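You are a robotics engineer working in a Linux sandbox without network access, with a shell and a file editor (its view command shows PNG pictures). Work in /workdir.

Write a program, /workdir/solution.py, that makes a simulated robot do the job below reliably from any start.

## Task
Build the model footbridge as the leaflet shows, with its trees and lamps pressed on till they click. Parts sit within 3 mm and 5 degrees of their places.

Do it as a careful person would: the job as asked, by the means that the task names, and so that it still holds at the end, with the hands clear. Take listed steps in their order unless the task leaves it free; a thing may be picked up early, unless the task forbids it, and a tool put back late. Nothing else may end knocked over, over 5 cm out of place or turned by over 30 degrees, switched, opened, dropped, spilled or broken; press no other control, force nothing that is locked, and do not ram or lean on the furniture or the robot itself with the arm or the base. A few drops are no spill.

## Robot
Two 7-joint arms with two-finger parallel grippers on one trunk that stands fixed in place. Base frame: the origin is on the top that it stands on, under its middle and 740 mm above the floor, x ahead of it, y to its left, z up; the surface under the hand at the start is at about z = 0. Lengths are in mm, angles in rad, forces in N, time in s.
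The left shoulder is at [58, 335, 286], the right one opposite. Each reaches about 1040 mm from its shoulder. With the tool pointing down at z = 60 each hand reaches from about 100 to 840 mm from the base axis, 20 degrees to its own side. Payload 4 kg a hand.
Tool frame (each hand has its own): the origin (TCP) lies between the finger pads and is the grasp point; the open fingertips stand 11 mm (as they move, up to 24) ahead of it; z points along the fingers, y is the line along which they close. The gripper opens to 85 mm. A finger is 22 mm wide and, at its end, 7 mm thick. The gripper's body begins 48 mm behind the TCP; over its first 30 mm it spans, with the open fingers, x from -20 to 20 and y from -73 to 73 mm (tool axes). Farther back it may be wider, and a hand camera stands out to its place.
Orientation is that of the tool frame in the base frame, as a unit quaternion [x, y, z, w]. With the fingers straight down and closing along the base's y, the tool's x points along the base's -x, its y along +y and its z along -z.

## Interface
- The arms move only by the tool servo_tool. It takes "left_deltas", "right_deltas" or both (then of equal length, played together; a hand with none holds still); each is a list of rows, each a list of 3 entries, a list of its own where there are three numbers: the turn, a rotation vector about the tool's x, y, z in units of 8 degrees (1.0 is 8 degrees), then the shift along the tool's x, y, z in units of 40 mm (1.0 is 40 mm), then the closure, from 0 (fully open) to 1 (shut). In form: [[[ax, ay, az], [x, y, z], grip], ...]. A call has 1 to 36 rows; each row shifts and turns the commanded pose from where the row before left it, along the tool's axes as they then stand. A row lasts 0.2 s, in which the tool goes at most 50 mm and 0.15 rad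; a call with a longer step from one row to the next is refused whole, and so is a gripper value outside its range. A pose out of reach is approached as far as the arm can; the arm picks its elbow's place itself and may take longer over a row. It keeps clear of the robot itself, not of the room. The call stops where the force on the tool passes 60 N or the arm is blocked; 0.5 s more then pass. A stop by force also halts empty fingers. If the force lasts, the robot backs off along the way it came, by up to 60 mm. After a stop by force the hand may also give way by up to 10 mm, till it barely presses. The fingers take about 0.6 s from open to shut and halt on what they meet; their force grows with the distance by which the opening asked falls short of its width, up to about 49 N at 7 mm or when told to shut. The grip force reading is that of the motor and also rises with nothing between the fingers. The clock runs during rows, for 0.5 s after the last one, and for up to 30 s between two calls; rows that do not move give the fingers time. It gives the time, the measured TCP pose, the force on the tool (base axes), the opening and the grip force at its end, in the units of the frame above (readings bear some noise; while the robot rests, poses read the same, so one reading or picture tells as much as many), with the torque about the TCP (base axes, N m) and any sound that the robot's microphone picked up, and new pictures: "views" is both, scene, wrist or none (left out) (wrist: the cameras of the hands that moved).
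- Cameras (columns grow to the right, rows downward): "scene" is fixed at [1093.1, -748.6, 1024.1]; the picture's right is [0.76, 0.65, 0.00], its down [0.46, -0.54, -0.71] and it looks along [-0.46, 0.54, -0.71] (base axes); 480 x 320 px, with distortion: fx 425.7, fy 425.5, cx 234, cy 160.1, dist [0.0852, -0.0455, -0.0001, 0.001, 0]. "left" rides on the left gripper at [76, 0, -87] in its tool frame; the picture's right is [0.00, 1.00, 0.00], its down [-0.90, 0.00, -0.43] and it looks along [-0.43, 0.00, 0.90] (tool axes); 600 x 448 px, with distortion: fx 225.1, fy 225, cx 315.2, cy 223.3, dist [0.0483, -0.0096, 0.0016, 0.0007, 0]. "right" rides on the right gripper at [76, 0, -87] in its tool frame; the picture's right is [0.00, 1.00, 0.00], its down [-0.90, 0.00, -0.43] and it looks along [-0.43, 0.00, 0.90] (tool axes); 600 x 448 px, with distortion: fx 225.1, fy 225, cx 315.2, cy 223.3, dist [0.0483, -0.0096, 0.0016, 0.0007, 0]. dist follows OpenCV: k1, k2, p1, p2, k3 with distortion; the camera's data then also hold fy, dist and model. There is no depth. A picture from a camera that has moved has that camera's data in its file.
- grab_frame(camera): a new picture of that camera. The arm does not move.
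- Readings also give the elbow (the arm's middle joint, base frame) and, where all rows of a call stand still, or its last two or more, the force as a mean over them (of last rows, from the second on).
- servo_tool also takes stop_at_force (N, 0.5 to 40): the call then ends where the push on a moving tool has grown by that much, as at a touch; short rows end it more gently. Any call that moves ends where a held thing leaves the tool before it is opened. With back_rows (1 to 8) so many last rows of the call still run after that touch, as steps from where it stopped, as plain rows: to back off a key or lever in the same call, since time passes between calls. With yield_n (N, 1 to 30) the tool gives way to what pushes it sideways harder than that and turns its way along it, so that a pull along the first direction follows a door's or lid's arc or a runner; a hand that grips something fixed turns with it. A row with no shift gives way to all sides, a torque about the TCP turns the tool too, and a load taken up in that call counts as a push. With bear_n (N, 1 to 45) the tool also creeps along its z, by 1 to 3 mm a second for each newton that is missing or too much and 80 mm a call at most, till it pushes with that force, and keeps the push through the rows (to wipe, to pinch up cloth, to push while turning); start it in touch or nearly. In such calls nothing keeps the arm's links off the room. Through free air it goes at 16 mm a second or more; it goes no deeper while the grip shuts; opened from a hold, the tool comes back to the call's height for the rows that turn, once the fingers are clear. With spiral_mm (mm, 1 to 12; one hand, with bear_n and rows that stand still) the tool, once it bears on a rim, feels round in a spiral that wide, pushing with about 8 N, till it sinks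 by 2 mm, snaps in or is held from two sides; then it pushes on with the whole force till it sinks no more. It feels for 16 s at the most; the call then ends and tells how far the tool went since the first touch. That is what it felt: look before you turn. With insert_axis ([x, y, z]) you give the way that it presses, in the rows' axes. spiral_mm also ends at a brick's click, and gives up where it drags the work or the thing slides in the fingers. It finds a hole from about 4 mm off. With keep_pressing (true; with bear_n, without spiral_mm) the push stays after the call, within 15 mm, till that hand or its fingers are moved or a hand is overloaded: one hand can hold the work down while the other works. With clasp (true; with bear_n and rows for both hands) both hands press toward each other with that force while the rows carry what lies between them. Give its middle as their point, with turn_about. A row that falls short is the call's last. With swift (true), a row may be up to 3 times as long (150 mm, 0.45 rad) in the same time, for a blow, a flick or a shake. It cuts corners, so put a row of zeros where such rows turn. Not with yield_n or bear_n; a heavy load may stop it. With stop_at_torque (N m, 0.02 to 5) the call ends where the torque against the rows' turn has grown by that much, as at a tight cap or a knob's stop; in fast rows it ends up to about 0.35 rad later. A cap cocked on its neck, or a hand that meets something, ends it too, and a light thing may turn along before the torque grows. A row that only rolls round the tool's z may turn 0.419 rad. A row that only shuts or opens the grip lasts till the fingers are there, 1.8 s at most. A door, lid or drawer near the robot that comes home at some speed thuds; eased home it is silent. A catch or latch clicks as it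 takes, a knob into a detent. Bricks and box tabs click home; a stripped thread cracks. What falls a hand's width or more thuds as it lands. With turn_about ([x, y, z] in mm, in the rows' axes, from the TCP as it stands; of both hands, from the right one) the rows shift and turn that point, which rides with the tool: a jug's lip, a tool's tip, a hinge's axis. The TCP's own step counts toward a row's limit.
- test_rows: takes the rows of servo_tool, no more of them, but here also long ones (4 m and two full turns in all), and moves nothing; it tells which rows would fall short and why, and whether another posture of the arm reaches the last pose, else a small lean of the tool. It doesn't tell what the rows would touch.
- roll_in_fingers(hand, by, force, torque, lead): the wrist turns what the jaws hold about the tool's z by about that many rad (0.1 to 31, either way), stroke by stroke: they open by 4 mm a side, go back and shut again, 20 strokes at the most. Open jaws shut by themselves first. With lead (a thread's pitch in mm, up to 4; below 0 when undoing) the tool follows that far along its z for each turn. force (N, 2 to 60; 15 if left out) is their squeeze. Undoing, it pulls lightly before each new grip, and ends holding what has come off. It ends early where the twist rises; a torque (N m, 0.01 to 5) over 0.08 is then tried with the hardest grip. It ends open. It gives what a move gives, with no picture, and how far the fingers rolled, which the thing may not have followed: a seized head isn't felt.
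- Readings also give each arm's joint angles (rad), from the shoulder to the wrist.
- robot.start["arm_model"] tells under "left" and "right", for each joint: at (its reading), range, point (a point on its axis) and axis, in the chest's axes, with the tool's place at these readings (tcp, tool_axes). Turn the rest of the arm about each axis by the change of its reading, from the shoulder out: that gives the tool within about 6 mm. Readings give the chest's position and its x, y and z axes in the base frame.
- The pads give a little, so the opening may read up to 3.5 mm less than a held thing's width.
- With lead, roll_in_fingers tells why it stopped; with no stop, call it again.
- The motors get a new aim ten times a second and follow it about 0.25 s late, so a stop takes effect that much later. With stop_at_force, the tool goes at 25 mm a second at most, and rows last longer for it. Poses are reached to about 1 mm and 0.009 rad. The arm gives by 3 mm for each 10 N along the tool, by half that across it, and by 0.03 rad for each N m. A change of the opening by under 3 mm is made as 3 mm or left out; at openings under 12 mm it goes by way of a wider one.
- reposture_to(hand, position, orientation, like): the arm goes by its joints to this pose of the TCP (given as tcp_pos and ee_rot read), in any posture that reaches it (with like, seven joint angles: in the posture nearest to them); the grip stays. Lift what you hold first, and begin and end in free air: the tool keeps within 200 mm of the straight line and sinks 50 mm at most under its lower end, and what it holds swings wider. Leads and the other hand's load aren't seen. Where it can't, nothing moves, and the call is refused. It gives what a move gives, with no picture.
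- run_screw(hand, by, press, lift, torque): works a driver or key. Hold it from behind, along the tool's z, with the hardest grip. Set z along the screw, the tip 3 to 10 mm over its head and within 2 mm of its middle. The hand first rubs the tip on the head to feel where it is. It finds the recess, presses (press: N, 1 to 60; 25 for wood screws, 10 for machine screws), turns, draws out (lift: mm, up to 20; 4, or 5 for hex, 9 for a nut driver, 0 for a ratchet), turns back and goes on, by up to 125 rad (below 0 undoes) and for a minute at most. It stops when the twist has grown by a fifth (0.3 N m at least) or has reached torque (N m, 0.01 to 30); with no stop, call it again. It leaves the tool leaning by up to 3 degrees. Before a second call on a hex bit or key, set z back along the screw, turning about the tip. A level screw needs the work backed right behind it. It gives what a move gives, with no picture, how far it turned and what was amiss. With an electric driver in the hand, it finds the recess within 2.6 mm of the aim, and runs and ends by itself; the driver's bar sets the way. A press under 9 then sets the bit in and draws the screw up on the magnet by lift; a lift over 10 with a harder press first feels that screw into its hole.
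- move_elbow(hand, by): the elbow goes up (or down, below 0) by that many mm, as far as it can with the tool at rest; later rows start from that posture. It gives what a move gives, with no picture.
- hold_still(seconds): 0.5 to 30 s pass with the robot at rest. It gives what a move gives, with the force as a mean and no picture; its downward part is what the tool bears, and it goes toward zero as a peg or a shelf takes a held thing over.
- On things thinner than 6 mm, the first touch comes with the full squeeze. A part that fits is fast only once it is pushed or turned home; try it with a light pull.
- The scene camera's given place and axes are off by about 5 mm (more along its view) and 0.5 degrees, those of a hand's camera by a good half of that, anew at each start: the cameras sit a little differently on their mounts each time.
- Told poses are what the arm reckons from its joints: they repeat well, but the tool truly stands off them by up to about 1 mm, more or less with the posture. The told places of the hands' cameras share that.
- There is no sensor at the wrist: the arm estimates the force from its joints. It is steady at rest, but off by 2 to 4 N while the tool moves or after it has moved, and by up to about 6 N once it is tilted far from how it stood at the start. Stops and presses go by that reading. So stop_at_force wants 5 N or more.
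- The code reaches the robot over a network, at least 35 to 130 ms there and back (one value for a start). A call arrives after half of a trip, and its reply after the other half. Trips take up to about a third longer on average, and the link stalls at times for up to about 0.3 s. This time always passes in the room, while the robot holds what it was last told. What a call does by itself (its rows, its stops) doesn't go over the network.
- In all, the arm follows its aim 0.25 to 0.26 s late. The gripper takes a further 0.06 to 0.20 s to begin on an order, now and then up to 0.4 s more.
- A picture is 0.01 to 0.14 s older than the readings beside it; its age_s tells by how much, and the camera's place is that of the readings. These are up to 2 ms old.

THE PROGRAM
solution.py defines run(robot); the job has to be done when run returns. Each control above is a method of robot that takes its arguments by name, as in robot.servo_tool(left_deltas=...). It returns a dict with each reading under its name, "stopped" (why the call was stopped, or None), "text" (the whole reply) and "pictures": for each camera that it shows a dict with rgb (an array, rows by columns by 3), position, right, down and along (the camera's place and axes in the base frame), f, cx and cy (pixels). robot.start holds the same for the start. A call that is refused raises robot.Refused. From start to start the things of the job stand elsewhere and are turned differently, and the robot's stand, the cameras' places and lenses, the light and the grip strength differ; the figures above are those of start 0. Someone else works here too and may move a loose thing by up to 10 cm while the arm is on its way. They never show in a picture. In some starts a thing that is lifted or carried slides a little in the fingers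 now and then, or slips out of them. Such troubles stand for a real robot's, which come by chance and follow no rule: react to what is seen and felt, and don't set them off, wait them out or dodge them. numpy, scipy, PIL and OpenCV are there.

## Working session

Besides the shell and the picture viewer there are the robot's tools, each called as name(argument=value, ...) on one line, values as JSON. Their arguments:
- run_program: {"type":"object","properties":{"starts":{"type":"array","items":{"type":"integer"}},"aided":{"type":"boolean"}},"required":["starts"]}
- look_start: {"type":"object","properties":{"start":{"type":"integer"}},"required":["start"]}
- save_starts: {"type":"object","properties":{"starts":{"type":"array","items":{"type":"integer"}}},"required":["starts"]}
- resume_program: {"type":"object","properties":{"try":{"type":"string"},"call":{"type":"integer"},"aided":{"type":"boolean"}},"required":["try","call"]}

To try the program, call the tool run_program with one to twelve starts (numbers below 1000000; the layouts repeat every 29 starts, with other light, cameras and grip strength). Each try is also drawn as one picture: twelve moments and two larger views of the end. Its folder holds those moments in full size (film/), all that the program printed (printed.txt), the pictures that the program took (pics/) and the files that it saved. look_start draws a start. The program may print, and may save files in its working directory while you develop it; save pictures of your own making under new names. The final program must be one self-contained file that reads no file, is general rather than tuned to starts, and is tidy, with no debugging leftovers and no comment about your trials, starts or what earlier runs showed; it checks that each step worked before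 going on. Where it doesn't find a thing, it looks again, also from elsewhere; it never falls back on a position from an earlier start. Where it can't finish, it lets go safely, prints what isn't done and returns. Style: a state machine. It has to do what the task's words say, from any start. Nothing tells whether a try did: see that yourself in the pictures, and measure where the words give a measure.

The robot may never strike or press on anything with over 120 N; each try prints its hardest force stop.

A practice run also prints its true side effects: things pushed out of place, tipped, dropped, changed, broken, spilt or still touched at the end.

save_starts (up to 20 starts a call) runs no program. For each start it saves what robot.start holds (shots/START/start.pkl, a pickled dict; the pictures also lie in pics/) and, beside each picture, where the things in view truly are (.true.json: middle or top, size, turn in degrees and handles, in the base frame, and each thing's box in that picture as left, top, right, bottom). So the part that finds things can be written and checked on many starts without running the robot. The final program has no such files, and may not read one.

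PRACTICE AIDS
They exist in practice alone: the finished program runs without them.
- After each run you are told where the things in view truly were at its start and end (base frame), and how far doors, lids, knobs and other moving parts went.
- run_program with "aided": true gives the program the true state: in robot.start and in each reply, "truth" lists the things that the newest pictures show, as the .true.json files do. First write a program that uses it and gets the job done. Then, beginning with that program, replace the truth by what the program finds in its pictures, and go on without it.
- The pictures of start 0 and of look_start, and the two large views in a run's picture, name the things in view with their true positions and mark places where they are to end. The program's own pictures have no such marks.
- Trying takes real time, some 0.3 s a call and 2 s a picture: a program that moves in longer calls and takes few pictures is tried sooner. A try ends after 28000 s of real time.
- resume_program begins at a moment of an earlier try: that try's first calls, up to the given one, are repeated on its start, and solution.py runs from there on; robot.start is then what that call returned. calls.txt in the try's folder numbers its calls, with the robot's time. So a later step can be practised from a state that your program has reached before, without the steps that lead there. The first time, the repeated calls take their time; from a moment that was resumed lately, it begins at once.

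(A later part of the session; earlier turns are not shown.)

```bash
cd /workdir && cat src/g_job.py
```

```text
# ---------------------------------------------------------------- the job

# Stops of a hand's tour over its half of the bench: along the baseboard, away from the robot, height, camera side.
TOUR = ((40, 10, 120, 180), (330, -10, 175, 180), (430, 50, 175, -90), (310, 50, 175, -90), (200, 50, 175, -90),
        (60, 0, 120, -90), (70, 0, 120, 0), (150, -20, 175, 0), (340, 130, 175, 0))
MOST_SETBACKS, MOST_TOURS = 14, 6


class State(Enum):
    LOCATE = auto()
    SURVEY = auto()
    CHOOSE = auto()
    APPROACH = auto()
    GRASP = auto()
    CARRY = auto()
    ALIGN = auto()
    SEAT = auto()
    PRESS = auto()
    RELEASE = auto()
    CHECK = auto()
    SET_ASIDE = auto()
    SEARCH = auto()
    RESURVEY = auto()
    INSPECT = auto()
    FINISH = auto()
    DONE = auto()


class Builder:
    """The state machine. Each state is a method that does its work and gives the next state."""

    def __init__(self, robot):
        self.robot, self.world = robot, World()
        self.arms = [Arm(robot, hand) for hand in ("right", "left")]
        self.planner = Planner(self.world, self.arms)
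        self.transfer = None
        self.setbacks = self.tours = self.inspections = 0

    def run(self):
        state = State.LOCATE
        while state is not State.DONE:
            state = getattr(self, state.name.lower())()

    # -------------------------------------------- helpers

    def setback(self, reason, state):
        """Goes on with a state after something has failed, unless too much has."""
        print("Setback:", reason)
        self.setbacks += 1
        return state if self.setbacks < MOST_SETBACKS else State.FINISH

    def lost(self, reason):
        self.world.forget(self.transfer.part)
        return self.setback(f"the {self.transfer.part.kind.name} {reason}", State.SEARCH)

    def has_slipped_out(self):
        job = self.transfer
        job.part.pose = job.arm.tool @ job.held
        if job.arm.width > max(job.grasp.width - 8, 2.5):
            return False
        job.arm.grip(job.release)
        self.world.levels = [*self.world.levels[:4], GROUND]
        return True

    def park(self, arm):
        if apart(arm.tool, arm.home)[0] > 20:
            path = self.planner.route(arm, arm.home)
            if path:
                arm.move(path, OPEN)
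            if np.abs(arm.joints - arm.home_joints).max() > 0.35:
                arm.take_home_posture()

    def travel(self, arm, end, opening=None, transfer=None):
        """Brings a hand to a pose over everything that is in the way, with the other hand parked."""
        for other in self.arms:
            if other is not arm:
                self.park(other)
        path = self.planner.route(arm, end, transfer)
        if path is None and transfer is None:
            self.park(arm)
            path = self.planner.route(arm, end)
        return bool(path) and arm.move(path, opening, rest=3)

    def withdraw(self):
        """Opens the fingers round the part, and takes the hand back the way it came."""
        job = self.transfer
        job.arm.grip(job.release)
        job.arm.steer(job.arm.aim @ shift(0, 0, -job.grasp.standoff), step=12)

    def nearest_arm(self, point):
        return min(self.arms, key=lambda arm: np.linalg.norm(arm.chain.shoulder - point))

    def look_at(self, arm, point, side, distance):
        """A list of the view of a point, which is empty if the hand can't get there."""
        pose = self.planner.viewpoint(arm, point, side, distance)
        return [arm.view()] if pose is not None and self.travel(arm, pose, OPEN) else []

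    def tour(self, arm):
        """Views of an arm's half of the bench; each further tour stops at other points."""
        bench, stray = facing_robot(self.world.baseboard), min(self.tours, 3) * np.array([25, 25, 0, 20])
        stops = TOUR + self.world.random.uniform(-1, 1, np.shape(TOUR)) * stray
        return [view for along, away, distance, side in stops
                for view in self.look_at(arm, carry(bench, (along * arm.side, -away, 0)),
                                         heading(-bench[:3, 1]) + side * arm.side, distance)]

    # -------------------------------------------- states that look

    def locate(self):
        """Finds the baseboard roughly, from where the hands stand and with the fixed camera."""
        scene = self.robot.grab_frame(camera="scene")["pictures"]["scene"]
        views = [arm.view() for arm in self.arms] + [View(scene, Mount(scene))]
        self.world.baseboard = find_flat(BASEBOARD, views, self.world.random, GROUND - 14)
        for arm in self.arms[::-1]:
            arm.take_home_posture()
        return State.SURVEY if self.world.baseboard is not None else self.setback("no baseboard in sight", State.LOCATE)

    def survey(self):
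        """Each hand tours its half of the bench; its views set its camera right and show where the things are."""
        world, views = self.world, []
        for arm in self.arms:
            seen = self.tour(arm)
            if len(seen) < 4 or not world.calibrate(seen):
                self.tours += 1
                return self.setback("the baseboard isn't where it seemed", State.LOCATE)
            views += seen
        self.tours += 1
        if not world.find_bench(views):
            return self.setback("the bench wasn't made out", State.SURVEY)
        self.planner.fence_leaflet()
        world.find_missing(views)
        return State.CHOOSE

    def search(self):
        """Looks from all sides at the points where parts were lost."""
        world, views = self.world, []
        while world.traces:
            point = world.traces.pop()
            views += [view for side in (180, 90, 0, -90) for view in self.look_at(self.nearest_arm(point), point, side, 150)]
        world.review(views)
        world.find_missing(views)
        return State.CHOOSE

    def resurvey(self):
        """Tours the whole bench again."""
        world = self.world
        if self.tours >= MOST_TOURS:
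            return State.FINISH
        views = [view for arm in self.arms for view in self.tour(arm)]
        self.tours += 1
        if not (world.track_baseboard(views) or world.refind_baseboard(views)):
            return self.setback("the baseboard is lost", State.RESURVEY)
        world.review(views)
        world.find_missing(views)
        world.traces.clear()
        return State.CHOOSE

    def inspect(self):
        """Looks the finished model over; a part that has left its place is put back."""
        world, views = self.world, []
        self.inspections += 1
        for end in (1, -1):
            point = carry(world.baseboard, (125 * end, 0, 60))
            views += [view for side in (-90, 0, 90) for view in self.look_at(
                self.nearest_arm(point), point, heading(end * world.baseboard[:3, 0]) + side, 110)]
        if not (world.track_baseboard(views) or world.refind_baseboard(views)):
            return self.setback("the baseboard is lost", State.RESURVEY)
        views = world.anchored(views)
        for part in world.built()[::-1]:
            support = world.refit(part, views, 2, 1.5)
            if support is None or part.place.has_clicked or any(place.part for place in world.borne_by(part.place)):
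                continue
            if support < 0.25:
                world.forget(part)
            elif not world.sits_in(part, part.place):
                world.take_out(part)
        return State.CHOOSE if world.open_places() and self.inspections < 3 else State.FINISH

    # -------------------------------------------- states that move a part

    def choose(self):
        world, places = self.world, self.world.open_places()
        if world.traces:
            return State.SEARCH
        if not places:
            return State.INSPECT
        kind = places[0].kind
        self.transfer = self.planner.next_transfer(places)
        if self.transfer is None and self.setbacks % 2:
            self.transfer = self.planner.making_way(world.loose(kind))
        if self.transfer:
            return State.APPROACH
        for part in world.loose(kind):
            world.forget(part)
        return self.setback(f"no {kind.name} is to be had", State.SEARCH if world.traces else State.RESURVEY)

    def approach(self):
        """Brings the open hand before the part, and measures it from there."""
        world, job = self.world, self.transfer
        arm, part = job.arm, job.part
        tool = part.pose @ inverse(job.held)
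        if not self.travel(arm, tool @ shift(0, 0, -job.grasp.standoff), max(job.opening, 60)):
            self.planner.shun(arm, tool)
            return self.setback(f"the {part.kind.name} wasn't reached", State.CHOOSE)
        views, screens = [arm.view()], world.screens(part)
        pose = settle(part.kind, views, part.pose, [TABLE_TOP, BOARD_TOP, GROUND], screens)
        if edge_support(views, part.kind.shape, pose, screens)[0] < 0.38:
            return self.lost("isn't where it was")
        distance, angle = part.kind.mismatch(pose, part.pose)
        part.pose = pose
        world.review(views, part)
        if world.traces or distance > 5 or angle > 8:
            return self.setback("things have moved", State.CHOOSE)
        return State.GRASP

    def grasp(self):
        job = self.transfer
        arm, part = job.arm, job.part
        tool = part.pose @ inverse(job.held)
        arm.steer(tool @ shift(0, 0, -job.grasp.standoff), job.opening)
        if arm.feel((tool - arm.aim)[:3, 3], 8, 4) and apart(arm.tool, tool)[0] > 2.5:
            arm.steer(tool @ shift(0, 0, -job.grasp.standoff), step=12)
            self.planner.shun(arm, tool)
            return self.lost("was not free to be taken")
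        arm.move([], job.grasp.width + 3.5, rest=1)
        arm.grip(0)
        support, job.held = fit_hold(arm.view(), part.kind, inverse(arm.tool) @ part.pose, self.world.screens(part), 1)
        if abs(arm.width - job.grasp.width) > 4.5 or support < 0.3:
            self.withdraw()
            self.planner.shun(arm, tool)
            return self.lost("was missed")
        arm.move(sweep(arm.aim, shift(0, 0, 21) @ arm.aim, step=5))
        return self.lost("slipped out") if self.has_slipped_out() else State.CARRY

    def carry(self):
        job = self.transfer
        hover = job.hover(self.world, 14)
        arrived = self.travel(job.arm, hover, transfer=job)
        if self.has_slipped_out():
            return self.lost("slipped out")
        if not arrived:
            self.planner.shun(job.arm, job.hover(self.world, -job.depth))
            return self.setback("the way was blocked", State.SET_ASIDE)
        return State.ALIGN

    def align(self):
        """Measures the held part and its place in one picture, and brings the one over the other."""
        world, job = self.world, self.transfer
        arm, part, view = job.arm, job.part, job.arm.view()
        support, held, has_slid = measure_hold(view, part.kind, job.held, world.screens(part), world.random)
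        job.held = held
        if self.has_slipped_out():
            return self.lost("slipped out")
        if job.place and support < 0.3:
            return self.setback(f"the {part.kind.name} can't be made out in the hand", State.SET_ASIDE)
        if job.place and not world.track_baseboard([view]):
            arm.steer(shift(0, 0, 90) @ arm.aim)
            part.pose = arm.tool @ job.held
            found = world.refind_baseboard([arm.view()])
            return self.setback("the baseboard has moved", State.CARRY if found else State.SET_ASIDE)
        for holder in dict(job.place.holds if job.place else ()):
            world.refit(holder.part, [view], (0.4, 0.02, 0.2), (0.1, 0.4, 0.05))
        if has_slid:
            grasp = Grasp(part.kind, held, job.grasp.width, 0, True)
            fits = not job.place or self.planner.visit(arm, part, job.goal(world), grasp, RELEASES)
            return self.setback(f"the {part.kind.name} slid in the fingers", State.CARRY if fits else State.SET_ASIDE)
        arm.steer(job.hover(world, 3))
        return State.SEAT

    def seat(self):
        """Lowers the part till it bears; on a rim it is lifted and tried again, then with a feel for the hole."""
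        world, job = self.world, self.transfer
        arm = job.arm
        arm.sounds = ""
        arm.feel(-(job.depth + 12) * Z, 7, 1.5)
        if self.has_slipped_out():
            return self.lost("slipped out")
        if not job.place:
            return State.RELEASE
        if job.way_left(world) > job.depth - 3.5 and job.tries > 0:
            arm.bear(10, spiral_mm=2 + job.tries)
        if job.place.needs_click and (job.way_left(world) < job.depth - 3.5 or arm.heard_click):
            return State.PRESS
        if 1.8 < job.way_left(world) < job.depth - 3.5:
            arm.feel(-(job.way_left(world) + 8) * Z, 18, 1.0)
        if job.way_left(world) < 1.8:
            return State.RELEASE
        job.tries += 1
        arm.steer(shift(0, 0, job.depth + 10 - job.way_left(world)) @ arm.aim, step=5)
        return self.setback(f"the {job.part.kind.name} stood on a rim", State.ALIGN if job.tries < 3 else State.SET_ASIDE)

    def press(self):
        """Presses a tree or a lamp on, harder each time, till it clicks."""
        job = self.transfer
        for force in (20, 30, 40):
            if not job.arm.heard_click:
                job.arm.feel(-22 * Z, force, 1.0)
        for _ in range(2):
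            if not job.arm.heard_click:
                job.arm.bear(45)
                job.arm.steer(shift(0, 0, -job.way_left(self.world)) @ job.arm.aim, step=2)
        job.place.has_clicked = job.arm.heard_click
        if not job.place.has_clicked and job.tries < 2:
            job.tries += 1
            job.arm.steer(shift(0, 0, job.depth + 10) @ job.arm.aim, step=3)
            return self.setback(f"the {job.part.kind.name} didn't click", State.ALIGN)
        return State.RELEASE

    def release(self):
        job = self.transfer
        job.part.pose = job.arm.tool @ job.held
        self.withdraw()
        job.arm.grip(max(job.release, 60))
        return State.CHECK

    def check(self):
        """Looks whether the part stays where it was let go; one that is to carry others is measured from two sides."""
        world, job = self.world, self.transfer
        arm, part, place, views = job.arm, job.part, job.place, [job.arm.view()]
        if place and not world.track_baseboard(views):
            world.refind_baseboard(views)
        part.pose = job.goal(world)
        if place and world.borne_by(place):
            side = attitude(arm.tool)[1]
            for swing in sorted((-90, 90), key=lambda swing: abs(arm.joints[6] - np.radians(swing))):
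                views += world.anchored(self.look_at(arm, part.middle, side + swing, 90)) if len(views) < 2 else []
            for holder in dict(place.holds):
                world.refit(holder.part, views, (0.4, 0.1, 0.3), (0.6, 0.5, 0.2))
        support = world.refit(part, views, (2, 1, 2), (1.5, 1.5, 0.7)) or 0
        if not (place and place.has_clicked):
            if support < 0.35:
                return self.lost("didn't stay")
            if place and not world.sits_in(part, place):
                return self.setback(f"the {part.kind.name} isn't home", State.CHOOSE)
        if place:
            world.build_in(part, place)
            self.setbacks = 0
        return State.CHOOSE

    def set_aside(self):
        """Takes the held part to a free spot, so that it can be gripped anew."""
        job = self.transfer
        job.part.pose = job.arm.tool @ job.held
        end = self.planner.resting_spot(job)
        if end is None:
            job.arm.feel(-400 * Z, 7, 4)
            job.place, job.end = None, job.arm.tool @ job.held
            return State.RELEASE
        job.place, job.end = None, end
        return State.CARRY

    def finish(self):
        """Sets down what a hand still holds, takes both hands away, and tells how far the job got."""
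        for arm in self.arms:
            if arm.opening == 0:
                arm.feel(-400 * Z, 7, 4)
                self.withdraw()
            self.park(arm)
        undone = [place.kind.name for place in self.world.places if not place.is_done]
        print("Not in place: " + ", ".join(undone) if undone else "The footbridge is built.")
        return State.DONE


def run(robot):
    Builder(robot).run()
```

```bash
cd /workdir && cat src/c_view.py
```

```text
# ---------------------------------------------------------------- pictures

# Each paint, lit and shaded, as logarithms of red/green, blue/green and brightness against the lit project board,
# and the spread of its hue.
PAINTS = {
    "board": ((0.0, 0.0, 0.08), (0.01, -0.03, -0.8), 0.032),
    "table": ((-0.21, 0.22, 0.02), (-0.18, 0.18, -0.8), 0.03),
    "water": ((-0.5, 0.46, -0.1), (-0.5, 0.44, -0.8), 0.06),
    "grass": ((-0.31, -0.24, -0.15), (-0.33, -0.26, -0.8), 0.055),
    "path": ((-0.07, 0.1, 0.1), (-0.05, 0.07, -0.3), 0.025),
    "leaf": ((-0.5, -0.39, -0.6), (-0.44, -0.36, -1.5), 0.075),
    "wood": ((0.13, -0.18, 0.0), (0.18, -0.25, -1.5), 0.055),
    "red": ((0.5, 0.12, -0.45), (0.63, 0.0, -1.4), 0.11),
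    "clay": ((0.07, 0.09, -0.55), (0.11, 0.03, -1.5), 0.04),
    "grey": ((-0.12, 0.25, 0.35), (-0.03, 0.1, -1.05), 0.035),
    "white": ((-0.12, 0.25, 0.35), (-0.08, 0.14, -0.15), 0.04),
    "black": ((-0.08, 0.21, -1.15), (-0.05, 0.17, -2.4), 0.06),
}


def told_pose(picture):
    left, _, right = np.linalg.svd(np.stack([picture["right"], picture["down"], picture["along"]], 1))
    return frame(left @ right, picture["position"])


class Mount:
    """How a camera is told to sit on its carrier, how far it is off that, and the project board's hue in it."""

    def __init__(self, picture, tool=np.eye(4)):
        self.told = inverse(tool) @ told_pose(picture)
        self.error = np.eye(4)
        self.board_hue = np.array([0.12, -0.3])


class View:
    """One picture with its camera; tool and width tell where the camera's own gripper is."""

    def __init__(self, picture, mount, tool=None, width=None):
        self.rgb = np.asarray(picture["rgb"])[:, :, :3]
        self.mount = mount
        self.told = mount.told if tool is None else tool @ mount.told
        self.focal = np.array([picture["f"], picture.get("fy", picture["f"])], float)
        self.centre = np.array([picture["cx"], picture["cy"]], float)
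        self.dist = np.array(picture.get("dist", np.zeros(5)), float)
        self.size = np.array(self.rgb.shape[1::-1])
        self.tool, self.width = tool, width
        smooth = cv2.GaussianBlur(self.rgb.astype(np.float32), (0, 0), 0.6)
        self.tone = smooth @ np.array([[0.35, 1.2, -0.5], [0.45, -1.2, -0.5], [0.2, 0, 1.0]], np.float32)
        self.matrix = np.array([[self.focal[0], 0, self.centre[0]], [0, self.focal[1], self.centre[1]], [0, 0, 1]])

    @property
    def camera(self):
        return self.told @ self.mount.error

    @property
    def eye(self):
        return self.camera[:3, 3]

    def project(self, points):
        """Pixels of points in the base frame, and whether each lies in the picture."""
        camera = self.camera
        local = (points - camera[:3, 3]) @ camera[:3, :3]
        flat = local[:, :2] / np.maximum(local[:, 2:], 1.0)
        far = np.sum(flat ** 2, 1)
        flat = flat / np.sqrt(np.maximum(far / 3.6, 1))[:, None]
        x, y = flat.T
        r2 = x * x + y * y
        k1, k2, p1, p2, k3 = self.dist
        radial = 1 + r2 * (k1 + r2 * (k2 + r2 * k3))
        pixels = np.stack([x * radial + 2 * p1 * x * y + p2 * (r2 + 2 * x * x),
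                           y * radial + p1 * (r2 + 2 * y * y) + 2 * p2 * x * y], 1) * self.focal + self.centre
        inside = (local[:, 2] > 10) & (far < 3.6) & np.all((pixels > 2) & (pixels < self.size - 3), 1)
        return pixels, inside

    def rays(self, pixels):
        return unit(np.hstack([(pixels - self.centre) / self.focal, np.ones((len(pixels), 1))]) @ self.camera[:3, :3].T)

    def on_level(self, pixels, height):
        """Where pixels of the undistorted picture meet a height."""
        rays = self.rays(pixels)
        return self.eye + rays * ((height - self.eye[2]) / np.minimum(rays[:, 2], -0.02))[:, None]

    def gradient(self, points):
        """Change of the pixel with the point, as an array of 2 x 3 matrices."""
        pixels = self.project(points)[0]
        return np.stack([(self.project(points + 0.05 * axis)[0] - pixels) / 0.05 for axis in (X, Y, Z)], 2)

    def sees(self, points, others=()):
        """Whether points show in the picture, hidden neither by the own gripper nor by other things."""
        seen = self.project(points)[1]
        screens = [(shape, pose, 0.5) for shape, pose in others]
        if self.tool is not None:
            screens.append((gripper_shape(round(self.width)), self.tool, 1.0))
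        for shape, pose, grown in screens:
            if seen.any():
                back = inverse(pose)
                seen[seen] = ~shape.hides(carry(back, points[seen]), carry(back, self.eye), grown)
        return seen

    def covered(self, placed, margin=1):
        """The pixels of the undistorted picture that placed shapes cover."""
        mask = np.zeros(self.size[::-1], np.uint8)
        for shape, pose in placed:
            to_pixels = np.eye(4)
            to_pixels[:3] = self.matrix @ (inverse(self.camera) @ pose)[:3]
            for piece in shape.pieces:
                local = carry(to_pixels, piece.corners)
                if local[:, 2].max() > 5:
                    pixels = local[:, :2] / np.maximum(local[:, 2:], 3)
                    cv2.fillConvexPoly(mask, cv2.convexHull(np.int32(np.round(4 * pixels))), 1, cv2.LINE_8, 2)
        return cv2.dilate(mask, np.ones((2 * margin + 1,) * 2, np.uint8)) > 0

    def outside(self, pose, x0, x1, y0, y1):
        """The pixels of the undistorted picture that miss a rectangle in the x-y plane of a pose."""
        to_plane = np.linalg.inv(self.matrix @ (inverse(self.camera) @ pose)[:3, [0, 1, 3]])
        columns, rows = np.arange(self.size[0]), np.arange(self.size[1])[:, None]
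        x, y, w = (a * columns + (b * rows + c) for a, b, c in to_plane)
        return (x < x0 * w) | (x > x1 * w) | (y < y0 * w) | (y > y1 * w)

    @cached_property
    def colours(self):
        """The undistorted picture as hue and brightness against the project board."""
        flat = cv2.undistort(cv2.GaussianBlur(self.rgb.astype(np.float32), (0, 0), 0.6), self.matrix, self.dist)
        logs = np.log(flat + 8)
        colours = np.stack([logs[..., 0] - logs[..., 1], logs[..., 2] - logs[..., 1], logs.mean(2)], 2)
        bright = colours[::3, ::3][colours[::3, ::3, 2] > 4.5]
        level = 5.27
        for reach in (0.1, 0.07, 0.05, 0.04):
            near = bright[np.linalg.norm(bright[:, :2] - self.mount.board_hue, axis=1) < reach]
            if len(near) > 500:
                self.mount.board_hue, level = near[:, :2].mean(0), np.percentile(near[:, 2], 70)
        return colours - np.float32([*self.mount.board_hue, level])

    @cached_property
    def evidence(self):
        """For each paint, how far each undistorted pixel speaks for it (up to 1) or against it (down to -1)."""
        shares = {}
        for paint, (lit, shaded, spread) in PAINTS.items():
            scale = np.float32([1 / spread, 1 / spread, 1 / 0.15])
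            offset, way = (self.colours - np.float32(lit)) * scale, np.float32(np.subtract(shaded, lit)) * scale
            offset -= np.clip(offset @ way / (way @ way), 0, 1)[..., None] * way
            shares[paint] = (1 + np.einsum("ijk,ijk->ij", offset, offset) / 8) ** -5
        total = sum(shares.values()) - np.minimum(shares["grey"], shares["white"]) + 0.003
        blind = cv2.undistort(np.ones(total.shape, np.float32), self.matrix, self.dist) < 0.99
        blind[[0, -1]] = blind[:, [0, -1]] = True
        if self.tool is not None:
            blind |= self.covered([(gripper_shape(round(self.width)), self.tool)], 5)
        evidence = {}
        for paint, share in shares.items():
            bare = sum(shares[ground] for ground in ("board", "table", "water", "grass", "path") if ground != paint)
            evidence[paint] = np.where(blind, 0, (1.3 * share - 0.7 * bare) / total - 0.3).astype(np.float16)
        return evidence


def sample(image, pixels):
    """Bilinear lookup of an array of pixels whose last axis is column and row."""
    grid = np.asarray(pixels, np.float32).reshape(-1, 2)
    count = len(grid)
    grid = np.vstack([grid, np.zeros((-count % 256 if count else 256, 2), np.float32)]).reshape(-1, 256, 2)
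    values = cv2.remap(image, grid, None, cv2.INTER_LINEAR, borderMode=cv2.BORDER_REPLICATE)
    return values.reshape(-1, *image.shape[2:])[:count].reshape(np.shape(pixels)[:-1] + image.shape[2:])


def visible_edges(view, shape, pose, others=()):
    """The shape's edge samples that show in a view: points in its own frame, pixels and pixel normals."""
    points, along = shape.outline(carry(inverse(pose), view.eye))
    world = carry(pose, points)
    seen = view.sees(world, others)
    points, world, along = points[seen], world[seen], along[seen] @ pose[:3, :3].T
    pixels = view.project(world)[0]
    tangents = view.project(world + 0.1 * along)[0] - pixels
    lengthy = np.abs(np.sum(along * unit(world - view.eye), 1)) < 0.96
    normals = unit(tangents) @ np.array([[0.0, 1.0], [-1.0, 0.0]])
    return points[lengthy], pixels[lengthy], normals[lengthy]


def scan(image, pixels, normals, reach):
    """The picture along each normal, in half pixels, smoothed along the edge."""
    steps = np.arange(-2 * reach - 2, 2 * reach + 3) / 2
    line = pixels[:, None] + steps[None, :, None] * normals[:, None]
    side = (normals @ np.array([[0.0, 1.0], [-1.0, 0.0]]))[:, None]
    return (sample(image, line - side) + sample(image, line) + sample(image, line + side)) / 3, steps


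def best_peaks(strength, steps, reach):
    """Offset and height of the peak in each row that is both strong and near."""
    middle = strength[:, 1:-1]
    peak = (middle >= strength[:, :-2]) & (middle > strength[:, 2:])
    merit = np.sqrt(np.maximum(middle, 0)) * peak * np.exp(-0.5 * (steps[1:-1] / (0.8 * reach)) ** 2)
    row, best = np.arange(len(middle)), merit.argmax(1)
    before, at, after = strength[row, best], strength[row, best + 1], strength[row, best + 2]
    fine = 0.25 * (before - after) / np.minimum(before - 2 * at + after, -1e-9)
    return steps[best + 1] + np.clip(fine, -0.5, 0.5), at * (merit[row, best] > 0)


def sharpness(step, brightness):
    """How surely a step in tone is an edge, from 0 to 1."""
    contrast = step / (brightness + 40)
    return contrast ** 2 / (contrast ** 2 + 0.05 ** 2)


def match_edges(view, pixels, normals, reach):
    """Offsets along the normals to the picture's edges, and a weight for each."""
    tones, steps = scan(view.tone, pixels, normals, reach)
    strength = np.linalg.norm(tones[:, 2:] - tones[:, :-2], axis=2)
    offsets, height = best_peaks(strength, steps[1:-1], reach)
    return offsets, sharpness(height, tones[:, :, 0].mean(1))


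class Prior:
    """What is known of a pose beforehand: spreads of turn (degrees) and shift (mm) in the given axes."""

    def __init__(self, pose, degrees, mm, axes=np.eye(3), about=(0, 0, 0)):
        self.pose, self.about = pose, np.array(about, float)
        self.scale = np.zeros((6, 6))
        self.scale[:3, :3] = axes[:3, :3].T / (np.radians(degrees) * np.ones(3))[:, None]
        self.scale[3:, 3:] = axes[:3, :3].T / (mm * np.ones(3))[:, None]

    def residual(self, pose):
        moved = carry(pose, self.about) - carry(self.pose, self.about)
        return self.scale @ np.concatenate([rotvec(pose[:3, :3] @ self.pose[:3, :3].T), moved])


def fit(views, shape, pose, prior, reaches=(4, 3, 2, 2), others=(), calibrate=False):
    """Moves a pose till the shape's edges lie on the pictures' edges; with calibrate, the mount moves too."""
    mount_scale = np.diag([1 / 0.01] * 3 + [1 / 4.0] * 3)
    for reach in reaches:
        matches = []
        for view in views:
            points, pixels, normals = visible_edges(view, shape, pose, others)
            if len(points) > 3:
                offsets, weights = match_edges(view, pixels, normals, reach)
                pull = np.einsum("ni,nij->nj", normals, view.gradient(carry(pose, points)))
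                matches.append((view, points, pixels + offsets[:, None] * normals, normals, weights, pull))
        if not matches:
            return pose
        for spread in (0.8 * reach, 0.5 * reach, 0.3 * reach, 0.25 * reach):
            pivot = carry(pose, prior.about)
            system, wanted = np.zeros((12, 12)), np.zeros(12)
            for view, points, targets, normals, weights, pull in matches:
                world = carry(pose, points)
                misses = np.sum((targets - view.project(world)[0]) * normals, 1)
                rows = np.hstack([np.cross(world - pivot, pull), pull, np.zeros((len(pull), 6))])
                if calibrate:
                    axes = view.camera[:3, :3]
                    rows[:, 6:] = -np.hstack([np.cross(world - view.eye, pull) @ axes, pull @ axes])
                weighted = rows * (weights / (1 + (misses / spread) ** 2) ** 2)[:, None]
                system += weighted.T @ rows
                wanted += weighted.T @ misses
            system[:6, :6] += prior.scale.T @ prior.scale
            wanted[:6] -= prior.scale.T @ prior.residual(pose)
            system[6:, 6:] += mount_scale ** 2
            if calibrate:
                mount = views[0].mount
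                wanted[6:] -= mount_scale ** 2 @ np.concatenate([rotvec(mount.error), mount.error[:3, 3]])
            step = np.linalg.solve(system, wanted)
            pose = shift(pivot) @ twist(step[:6]) @ shift(-pivot) @ pose
            if calibrate:
                mount.error = mount.error @ twist(step[6:])
    return pose


def edge_support(views, shape, pose, others=()):
    """The share of the shape's visible edges that the pictures bear out, and how many millimetres of edge showed."""
    total = count = 0
    for view in views:
        points, pixels, normals = visible_edges(view, shape, pose, others)
        if len(points):
            offsets, weights = match_edges(view, pixels, normals, 2)
            total += np.sum(weights * np.exp(-0.5 * (offsets / 0.7) ** 2))
            count += len(points)
    return total / max(count, 1), count * shape.step


class Palette:
    """Scores poses of a shape by the colours that they cover, in pictures where other things are blanked out."""

    def __init__(self, views, shape, blanks=None):
        points, normals, paints = shape.skin
        self.paints = list(dict.fromkeys(paints[np.isin(paints, list(PAINTS))]))
        kept = np.isin(paints, self.paints)
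        self.points = np.float32(np.vstack([points[kept].T, np.ones(kept.sum())]))
        self.faces = np.float32(np.vstack([normals[kept].T, -np.sum(points * normals, 1)[kept]]))
        self.layers = np.array([self.paints.index(paint) for paint in paints[kept]])
        self.views, self.middle, self.by_rim = views, shape.middle, "table" in self.paints
        self.maps = [np.float32([view.evidence[paint] for paint in self.paints]) for view in views]
        for maps, blank in zip(self.maps, blanks or ()):
            maps[:, blank] = 0

    def lookup(self, index, local, layers):
        """The evidence at points in a camera's axes; their coordinates lie along the second last axis."""
        view, maps = self.views[index], self.maps[index]
        depth = np.maximum(local[..., 2, :], np.float32(1))
        columns, rows = (np.clip(local[..., i, :] / depth * np.float32(view.focal[i]) + np.float32(view.centre[i] + 0.5),
                                 0, view.size[i] - 1).astype(np.int32) for i in (0, 1))
        return maps.ravel().take((layers * view.size[1] + rows) * view.size[0] + columns)

    def scores(self, poses):
        """The summed evidence of each pose; for a thing that is known by its rim, the mean."""
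        total, shown = self.sums(poses)
        return total / (shown + 0.05 * len(self.views)) if self.by_rim else total

    def sums(self, poses):
        """For each pose, the evidence summed over the area that it shows, and that area where it isn't blank."""
        total, shown = np.zeros(len(poses)), np.zeros(len(poses))
        for index, view in enumerate(self.views):
            in_camera = np.float32(inverse(view.camera)[:3] @ poses)
            eyes = np.einsum("nji,nj->ni", poses[:, :3, :3], view.eye - poses[:, :3, 3])
            sight = np.hstack([eyes, np.ones((len(eyes), 1))]) / np.linalg.norm(eyes - self.middle, axis=1)[:, None]
            areas = np.maximum(np.float32(sight) @ self.faces, 0)
            values = self.lookup(index, (in_camera.reshape(-1, 4) @ self.points).reshape(len(poses), 3, -1), self.layers)
            if self.paints == ["white"]:
                areas *= poses[:, 2, :3] @ unit(self.faces[:3].T).T > 0.6
            total += np.sum(values * areas, 1)
            shown += np.sum((values != 0) * areas, 1)
        return total, shown

    def seeds(self, height, random):
        """Points up to a height that have the shape's main paint in most pictures."""
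        layer = np.bincount(self.layers).argmax()
        found = []
        for view, maps in zip(self.views, self.maps):
            pixels = np.argwhere(maps[layer] > 0.4)[:, ::-1]
            if len(pixels):
                found.append(view.on_level(random.choice(pixels, 4000), random.uniform(0, height, 4000)))
        points = np.vstack(found + [np.zeros((0, 3))])
        votes = sum(self.lookup(index, carry(inverse(view.camera), points).T, layer)
                    for index, view in enumerate(self.views))
        return points[votes > 0.4], votes[votes > 0.4]
```

```bash
cd /workdir && cat src/d_find.py
```

```text
# ---------------------------------------------------------------- finding things

def spins(angles, axis=Z):
    """Turns about an axis, as an array of poses."""
    poses = np.tile(np.eye(4), (len(angles), 1, 1))
    poses[:, :3, :3] = Rotation.from_rotvec(np.outer(angles, axis)).as_matrix()
    return poses


def first_guesses(kind, rests, seeds, votes, levels, random, count=4000):
    """Poses at rest on one of the levels, each with a point of its surface over a seed."""
    shape = kind.shape
    _, cells, crowd = np.unique(np.round(seeds / (0.3 * shape.radius)), axis=0, return_inverse=True, return_counts=True)
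    chance = votes ** 2 / crowd[cells.ravel()]
    seeds = random.choice(seeds, count, p=chance / chance.sum())
    rests = np.array([shift(-kind.lowest(rest) * Z) @ rest for rest in rests])
    poses = spins(random.uniform(0, 2 * np.pi, count)) @ random.choice(rests, count)
    anchors = np.einsum("nij,nj->ni", poses[:, :3, :3], random.choice(kind.look.skin[0], count))
    poses[:, :2, 3] = (seeds - anchors)[:, :2]
    poses[:, 2, 3] += random.choice(levels, count)
    return poses


def jiggled(kind, poses, step, random, tumbling):
    """Poses shifted and turned at random by about a step; tumbling, some also tilt, rise or sink."""
    count, shape = len(poses), kind.shape
    moves = random.normal(size=(count, 6)) * step * random.lognormal(-0.3, 0.6, (count, 1))
    moves[:, [0, 1, 5]] *= tumbling * (random.random((count, 1)) < 0.5)
    moved = poses.copy()
    moved[:, :3, :3] = Rotation.from_rotvec(moves[:, :3] * 1.6 / shape.radius).as_matrix() @ poses[:, :3, :3]
    moved[:, :3, 3] += (poses - moved)[:, :3, :3] @ shape.middle + moves[:, 3:]
    moved[:, 2, 3] -= np.minimum((moved[:, 2, :3] @ shape.corners.T).min(1) + moved[:, 2, 3], 0)
    return moved


def climb(kind, palette, poses, random, step, wanted, tumbling=False):
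    """Lets the better poses climb to the colours that suit them, and gives the best distinct ones."""
    scores = palette.scores(poses)
    for kept, tries, share in ((200, 12, 1), (120, 16, 0.7), (70, 24, 0.5), (40, 30, 0.35), (30, 40, 0.25),
                               (24, 40, 0.17), (24, 40, 0.1)):
        best = np.argsort(-scores)[:kept]
        poses, scores = poses[best], scores[best]
        tried = jiggled(kind, np.repeat(poses, tries, 0), step * share, random, tumbling)
        results = palette.scores(tried).reshape(-1, tries)
        better = np.flatnonzero(results.max(1) > scores)
        poses[better] = tried[better * tries + results.argmax(1)[better]]
        scores[better] = results.max(1)[better]
    distinct = []
    for pose in poses[np.argsort(-scores)]:
        if all(distance > 0.8 * step or angle > 20 for distance, angle in (kind.mismatch(pose, d) for d in distinct)):
            distinct.append(pose)
    return distinct[:wanted]


def level_prior(kind, pose, mm=4.0):
    """A thing that lies flat may shift and turn, but not tilt or rise."""
    degrees = np.degrees(1.5 * mm / kind.shape.radius)
    return Prior(pose, np.array([0.01, 0.01, degrees]), np.array([mm, mm, 0.02]), about=kind.shape.middle)


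def find_flat(kind, views, random, level, expected=None):
    """Finds one of the big things, which lie flat on a known level: anywhere, or around an expected pose."""
    palette = Palette(views, kind.look)
    if expected is None:
        seeds, votes = palette.seeds(level + 25, random)
        if len(seeds) == 0:
            return None
        poses = first_guesses(kind, kind.rests, seeds, votes, [level], random, 12000)
    else:
        poses = shift(expected[:3, 3]) @ spins(random.uniform(-0.35, 0.35, 12000)) @ frame(expected[:3, :3])
        poses[:, :2, 3] += random.uniform(-150, 150, (len(poses), 2))
        poses[:, 2, 3] = level - kind.lowest(np.eye(4))
    pose = climb(kind, palette, poses, random, 25, 1)[0]
    total, shown = palette.sums(pose[None])
    return pose if total[0] > 0.25 * shown[0] > 0 else None


def settle(kind, views, pose, levels, screens, reaches=(4, 3, 2)):
    """Fits a pose to the edges; where the thing proves to rest flat on a level, it is fitted as resting there."""
    middle = kind.shape.middle
    pose = fit(views, kind.shape, pose, Prior(pose, 4, 3, about=middle), reaches, screens)
    for rest in kind.rests:
        up = pose[:3, :3] @ rest[2, :3]
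        if kind.is_round and abs(rest[2, 2]) < 0.5:
            up = rest[2, 2] * pose[:3, 2] + np.sqrt(1 - rest[2, 2] ** 2) * unit(Z - pose[2, 2] * pose[:3, 2])
        flat = shift(carry(pose, middle)) @ aligning(up, Z) @ frame(pose[:3, :3]) @ shift(-middle)
        rise = min((level - kind.lowest(flat) for level in levels), key=abs)
        if apart(flat, pose)[1] < 1.5 + 130 / kind.shape.radius and abs(rise) < 2.5:
            flat = shift(rise * Z) @ flat
            return fit(views, kind.shape, flat, level_prior(kind, flat, 2), (2, 2), screens)
    return fit(views, kind.shape, pose, Prior(pose, 3, 2, about=middle), (2, 2), screens)


def nearest_views(views, point, screens, count=6):
    seeing = [view for view in views if view.sees(point[None])[0]]
    return sorted(seeing, key=lambda view: np.linalg.norm(view.eye - point) + 200 * (not view.sees(point[None], screens)[0]))[:count]


class Sighting:
    """A fitted pose of a part, and how well its colours and its edges bear it out."""

    def __init__(self, kind, palette, pose, levels, screens, obstacles):
        views = nearest_views(palette.views, carry(pose, kind.shape.middle), screens)
        self.pose = settle(kind, views, pose, levels, screens)
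        self.support, length = edge_support(views, kind.shape, self.pose, screens)
        (total,), (shown,) = palette.sums(self.pose[None])
        self.colour = total / max(shown, 1e-6)
        self.merit = np.sqrt(max(total, 0)) * max(self.support - 0.2, 0) * np.sqrt(length)
        self.is_sound = (self.support > 0.33 and self.colour > 0.03 and length > 4 * kind.shape.radius
                         and overlap(kind.shape, self.pose, obstacles) < 4.8)


def find_part(kind, views, random, levels, screens, obstacles, blanks):
    """The best sighting of a part of this kind, or None; screens may hide it, and obstacles leave it no room."""
    palette = Palette(views, kind.shape, blanks)
    seeds, votes = palette.seeds(max(levels) + np.ptp(kind.shape.corners[:, 2]), random)
    if len(seeds) == 0:
        return None
    step = 4 + 0.1 * kind.shape.radius
    guesses = []
    for rests, wanted, tumbling in ((kind.rests[:1], 4, False), (kind.rests[1:], 2, False), (kind.rests, 3, True)):
        poses = first_guesses(kind, rests, seeds, votes, levels, random)
        guesses += climb(kind, palette, poses, random, step, wanted, tumbling)
    scores = palette.scores(np.array(guesses))
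    sightings = [Sighting(kind, palette, pose, levels, screens, obstacles)
                 for pose, score in zip(guesses, scores) if score > max(0.3 * scores.max(), 0)]
    for _ in range(2):
        best = max(sightings, key=lambda seen: seen.merit * (0.3 + seen.is_sound), default=None)
        if best and best.support < 0.55:
            sightings += [Sighting(kind, palette, pose, levels, screens, obstacles)
                          for pose in jiggled(kind, np.tile(best.pose, (4, 1, 1)), 3, random, True)]
    return max((seen for seen in sightings if seen.is_sound), key=lambda seen: seen.merit, default=None)


def table_extent(views, board):
    """The rectangle, in the project board's axes, in which the pictures show the table."""
    masks = [cv2.erode(np.uint8(view.evidence["table"] > 0.6), np.ones((9, 9)))[::4, ::4] for view in views]
    points = [view.on_level(np.argwhere(mask)[:, ::-1] * 4, TABLE_TOP) for view, mask in zip(views, masks)]
    low, high = np.percentile(carry(inverse(board), np.vstack(points + [board[:3, 3]])), [0.2, 99.8], axis=0)
    return min(low[0], -410), max(high[0], 410), min(low[1], -170), max(high[1], 170)


def facing_robot(pose):
    """Of a flat thing's two like poses, the one whose y points toward the robot."""
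    return pose if pose[:2, 1] @ pose[:2, 3] < 0 else pose @ turn(Z, 180)


def fit_hold(view, kind, held, screens, freedom):
    """How well a picture bears out a held part, and its pose in the tool frame; freedom scales its play in the pads."""
    pose, pads = view.tool @ held, carry(inverse(held), (0, 0, 10))
    prior = Prior(pose, np.array([0.7, 0.4 * freedom, 0.7]), np.array([0.7 * freedom, 0.8, 0.4 * freedom]), view.tool, pads)
    pose = fit([view], kind.shape, pose, prior, (4, 3, 2, 2), screens)
    support, length = edge_support([view], kind.shape, pose, screens)
    return support * min(length / kind.shape.radius, 1), inverse(view.tool) @ pose


def slid_holds(view, kind, held, screens, random, count=8000):
    """Poses to which a held part may have slid between the pads, by how well its edges then meet the picture's."""
    points, _, normals = visible_edges(view, kind.shape, view.tool @ held, screens)
    kept = random.permutation(len(points))[:120]
    slides = spins(random.normal(0, 0.2, count) * random.random(count), Y)
    slides[:, :3, 3] = random.normal(0, 5, (count, 3)) * [1, 0, 1]
    poses = view.tool @ slides @ held
    placed = np.einsum("nij,kj->nki", poses[:, :3, :3], points[kept]) + poses[:, None, :3, 3]
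    pixels = view.project(placed.reshape(-1, 3))[0].reshape(count, len(kept), 2)
    inner, outer = (sample(view.tone, pixels + side * normals[kept]) for side in (-1.3, 1.3))
    scores = sharpness(np.linalg.norm(outer - inner, axis=2) / 3, (inner + outer)[..., 0] / 2).sum(1)
    return slides[np.argsort(-scores)[:12]] @ held


def measure_hold(view, kind, held, screens, random):
    """How well a picture bears out a held part, its pose in the tool frame, and whether it has slid."""
    support, firm = fit_hold(view, kind, held, screens, 1)
    best, slid = max((fit_hold(view, kind, guess, screens, 8) for guess in slid_holds(view, kind, held, screens, random)),
                     key=lambda trial: trial[0])
    distance, angle = kind.mismatch(slid, firm)
    return (best, slid, True) if best > support + 0.06 and (distance > 1.5 or angle > 2) else (support, firm, False)


class Part:
    """A part that has been seen. Once it is built in, it has a place and its pose follows the baseboard."""

    def __init__(self, kind, pose):
        self.kind, self.pose, self.place = kind, pose, None

    @property
    def middle(self):
        return carry(self.pose, self.kind.shape.middle)


class World:
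    """What is known of the things on the table; traces are the points at which parts were lost from sight."""

    def __init__(self):
        self.random = np.random.default_rng(0)
        self.baseboard = self.board = self.leaflet = self.extent = None
        self.steps = leaflet_steps()
        self.places = [place for step in self.steps for place in step]
        self.parts, self.traces = [], []
        self.levels = [TABLE_TOP, BOARD_TOP, BOARD_TOP, BOARD_TOP]

    def screens(self, *without):
        """The things that stand up from the table and may hide others."""
        things = [(part.kind.shape, part.pose) for part in self.parts if part not in without]
        return things + ([] if self.leaflet is None else [(LEAFLET.shape, self.leaflet)])

    def things(self, *without):
        return self.screens(*without) + [(ROBOT, np.eye(4))]

    def floors(self):
        flat = (BOARD.shape, self.board), (BASEBOARD.shape, self.baseboard), (TABLE, np.eye(4))
        return [(shape, pose) for shape, pose in flat if pose is not None]

    def obstacles(self, *without):
        return self.things(*without) + self.floors()

    def blanks(self, views):
        """For each view, the pixels in which no further part can be: off the table, or on known things."""
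        table = self.board @ shift(0, 0, TABLE_TOP - BOARD_TOP)
        known = self.things() + [(LABEL, self.board)]
        return [view.outside(table, *self.extent) | view.covered(known, 2) for view in views]

    def loose(self, kind=None):
        return [part for part in self.parts if part.place is None and kind in (None, part.kind)]

    def built(self):
        return [place.part for place in self.places if place.part]

    def missing(self, kind):
        return sum(place.kind is kind for place in self.places) - sum(part.kind is kind for part in self.parts)

    def open_places(self):
        """The empty places of the leaflet's first step that isn't finished."""
        return next(filter(None, ([place for place in step if place.part is None] for step in self.steps)), [])

    def foreseen(self, kind):
        """The world as it will be when the turn comes to a kind of part."""
        earlier = list(itertools.takewhile(lambda place: place.kind is not kind, self.places))
        world = copy.copy(self)
        world.parts = [Part(place.kind, self.baseboard @ place.pose) for place in earlier]
        world.parts += [part for part in self.parts if all(part.kind is not place.kind for place in earlier)]
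        return world

    def borne_by(self, place):
        return [other for other in self.places if place in dict(other.holds)]

    def target(self, place):
        """The pose that a part takes in a place, given where the parts that carry it truly stand."""
        if not place.holds:
            return self.baseboard @ place.pose
        planned = np.array([point for _, point in place.holds]) * [1, 1, 0]
        actual = np.array([carry(inverse(self.baseboard) @ holder.part.pose @ inverse(holder.pose), point)
                           for holder, point in place.holds]) * [1, 1, 0]
        actual -= np.clip(actual - planned, -place.play, place.play)
        spin = turn(Z, heading(actual[1] - actual[0]) - heading(planned[1] - planned[0]))
        return self.baseboard @ shift(actual.mean(0)) @ spin @ shift(-planned.mean(0)) @ place.pose

    def sits_in(self, part, place):
        distance, angle = part.kind.mismatch(part.pose, self.baseboard @ place.pose)
        return distance < 2.8 and angle < 4.7

    def build_in(self, part, place):
        part.pose = min((part.pose @ twin for twin in part.kind.twins),
                        key=lambda pose: apart(pose, self.baseboard @ place.pose)[1])
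        part.place, place.part = place, part

    def take_out(self, part):
        if part.place:
            part.place.part = part.place = None

    def forget(self, part):
        self.take_out(part)
        self.parts.remove(part)
        self.traces.append(part.middle * [1, 1, 0] + BOARD_TOP * Z)

    def move_baseboard(self, pose):
        for part in self.built():
            part.pose = pose @ inverse(self.baseboard) @ part.pose
        self.baseboard = pose

    def fit_baseboard(self, views, reaches=(5, 3, 2, 2)):
        """The baseboard's pose as these views show it, or None if it isn't about where it was."""
        level = shift(*self.baseboard[:2, 3], GROUND) @ turn(Z, heading(self.baseboard[:3, 0]))
        prior, screens = Prior(level, np.array([0.3, 0.3, 1]), np.array([2, 2, 0.8])), self.screens()
        pose = fit(views, BASEBOARD.shape, self.baseboard, prior, reaches, screens)
        return pose if edge_support(views, BASEBOARD.shape, pose, screens)[0] > 0.42 else None

    def track_baseboard(self, views, reaches=(5, 3, 2, 2)):
        pose = self.fit_baseboard(views, reaches)
        if pose is not None:
            self.move_baseboard(pose)
        return pose is not None

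    def refind_baseboard(self, views):
        """Searches the views for a baseboard that has been moved."""
        before, pose = self.baseboard, find_flat(BASEBOARD, views, self.random, GROUND - 14)
        if pose is not None:
            self.move_baseboard(min((pose @ twin for twin in BASEBOARD.twins), key=lambda pose: apart(pose, before)[1]))
            if self.track_baseboard(views, (10, 6, 4, 3, 2, 2)):
                return True
        self.move_baseboard(before)
        return False

    def anchored(self, views):
        """Those views that show the baseboard, each put right for what its arm stood off the told pose."""
        fitted = [(view, pose) for view in views for pose in [self.fit_baseboard([view])] if pose is not None]
        for view, pose in fitted:
            view.told, view.tool = (self.baseboard @ inverse(pose) @ told for told in (view.told, view.tool))
        return [view for view, _ in fitted]

    def refit(self, part, views, degrees, mm):
        """Fits a part anew near its known pose; gives how well the views bear it out, or None if they hardly show it."""
        shape, screens = part.kind.shape, self.screens(part)
        reaches = (3, 2, 2) if np.max(mm) < 1 else (5, 3, 2, 2)
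        prior = Prior(part.pose, np.array(degrees), np.array(mm), self.baseboard, shape.middle)
        pose = fit(views, shape, part.pose, prior, reaches, screens)
        support, length = edge_support(views, shape, pose, screens)
        if length < 2.5 * shape.radius:
            return None
        if support > 0.35:
            part.pose = pose
        return support

    def review(self, views, *without):
        """Forgets the loose parts that these views show to be gone."""
        for part in self.loose():
            near = [view for view in views if np.linalg.norm(view.eye - part.middle) < 330]
            shape, screens = part.kind.shape, self.screens(part)
            if near and part not in without:
                pose = fit(near, shape, part.pose, Prior(part.pose, 1, 1.5, about=shape.middle), (3, 2), screens)
                support, length = edge_support(near, shape, pose, screens)
                if length > 4 * shape.radius and support < 0.25:
                    self.forget(part)

    def calibrate(self, views):
        """Finds how a hand's camera sits, and which way round the baseboard lies, from its views of the baseboard."""
        mount, trials = views[0].mount, []
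        for twin in BASEBOARD.twins:
            mount.error, pose = np.eye(4), self.baseboard @ twin
            pose = fit(views, BASEBOARD.shape, pose, level_prior(BASEBOARD, pose), (10, 6, 4, 3, 2, 2), calibrate=True)
            trials.append((edge_support(views, BASEBOARD.shape, pose)[0], pose, mount.error))
        support, self.baseboard, mount.error = max(trials, key=lambda trial: trial[0])
        return support > 0.5

    def find_bench(self, views):
        """Finds the project board, the leaflet and the table's rim."""
        board = find_flat(BOARD, views, self.random, TABLE_TOP, facing_robot(self.baseboard) @ shift(0, -70, 0))
        if board is None:
            return False
        self.board = fit(views, BOARD.shape, board, level_prior(BOARD, board), (8, 5, 3, 2))
        self.extent = table_extent(views, self.board)
        leaflet = find_flat(LEAFLET, views, self.random, TABLE_TOP, self.board @ shift(0, 190, 0) @ turn(Z, -90))
        if leaflet is not None:
            self.leaflet = fit(views, LEAFLET.shape, leaflet, level_prior(LEAFLET, leaflet), (8, 5, 3, 2))
        return leaflet is not None

    def find_missing(self, views):
        """Searches the views for every part whose place isn't known, the bigger ones first."""
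        for kind in (DECK, TRUSS, PIER, STAIR, TREE, BEAM, LAMP):
            while views and self.missing(kind):
                seen = find_part(kind, views, self.random, self.levels, self.screens(), self.obstacles(), self.blanks(views))
                if seen is None:
                    break
                self.parts.append(Part(kind, seen.pose))
                self.parts[-1].seen = seen  #DEV
```

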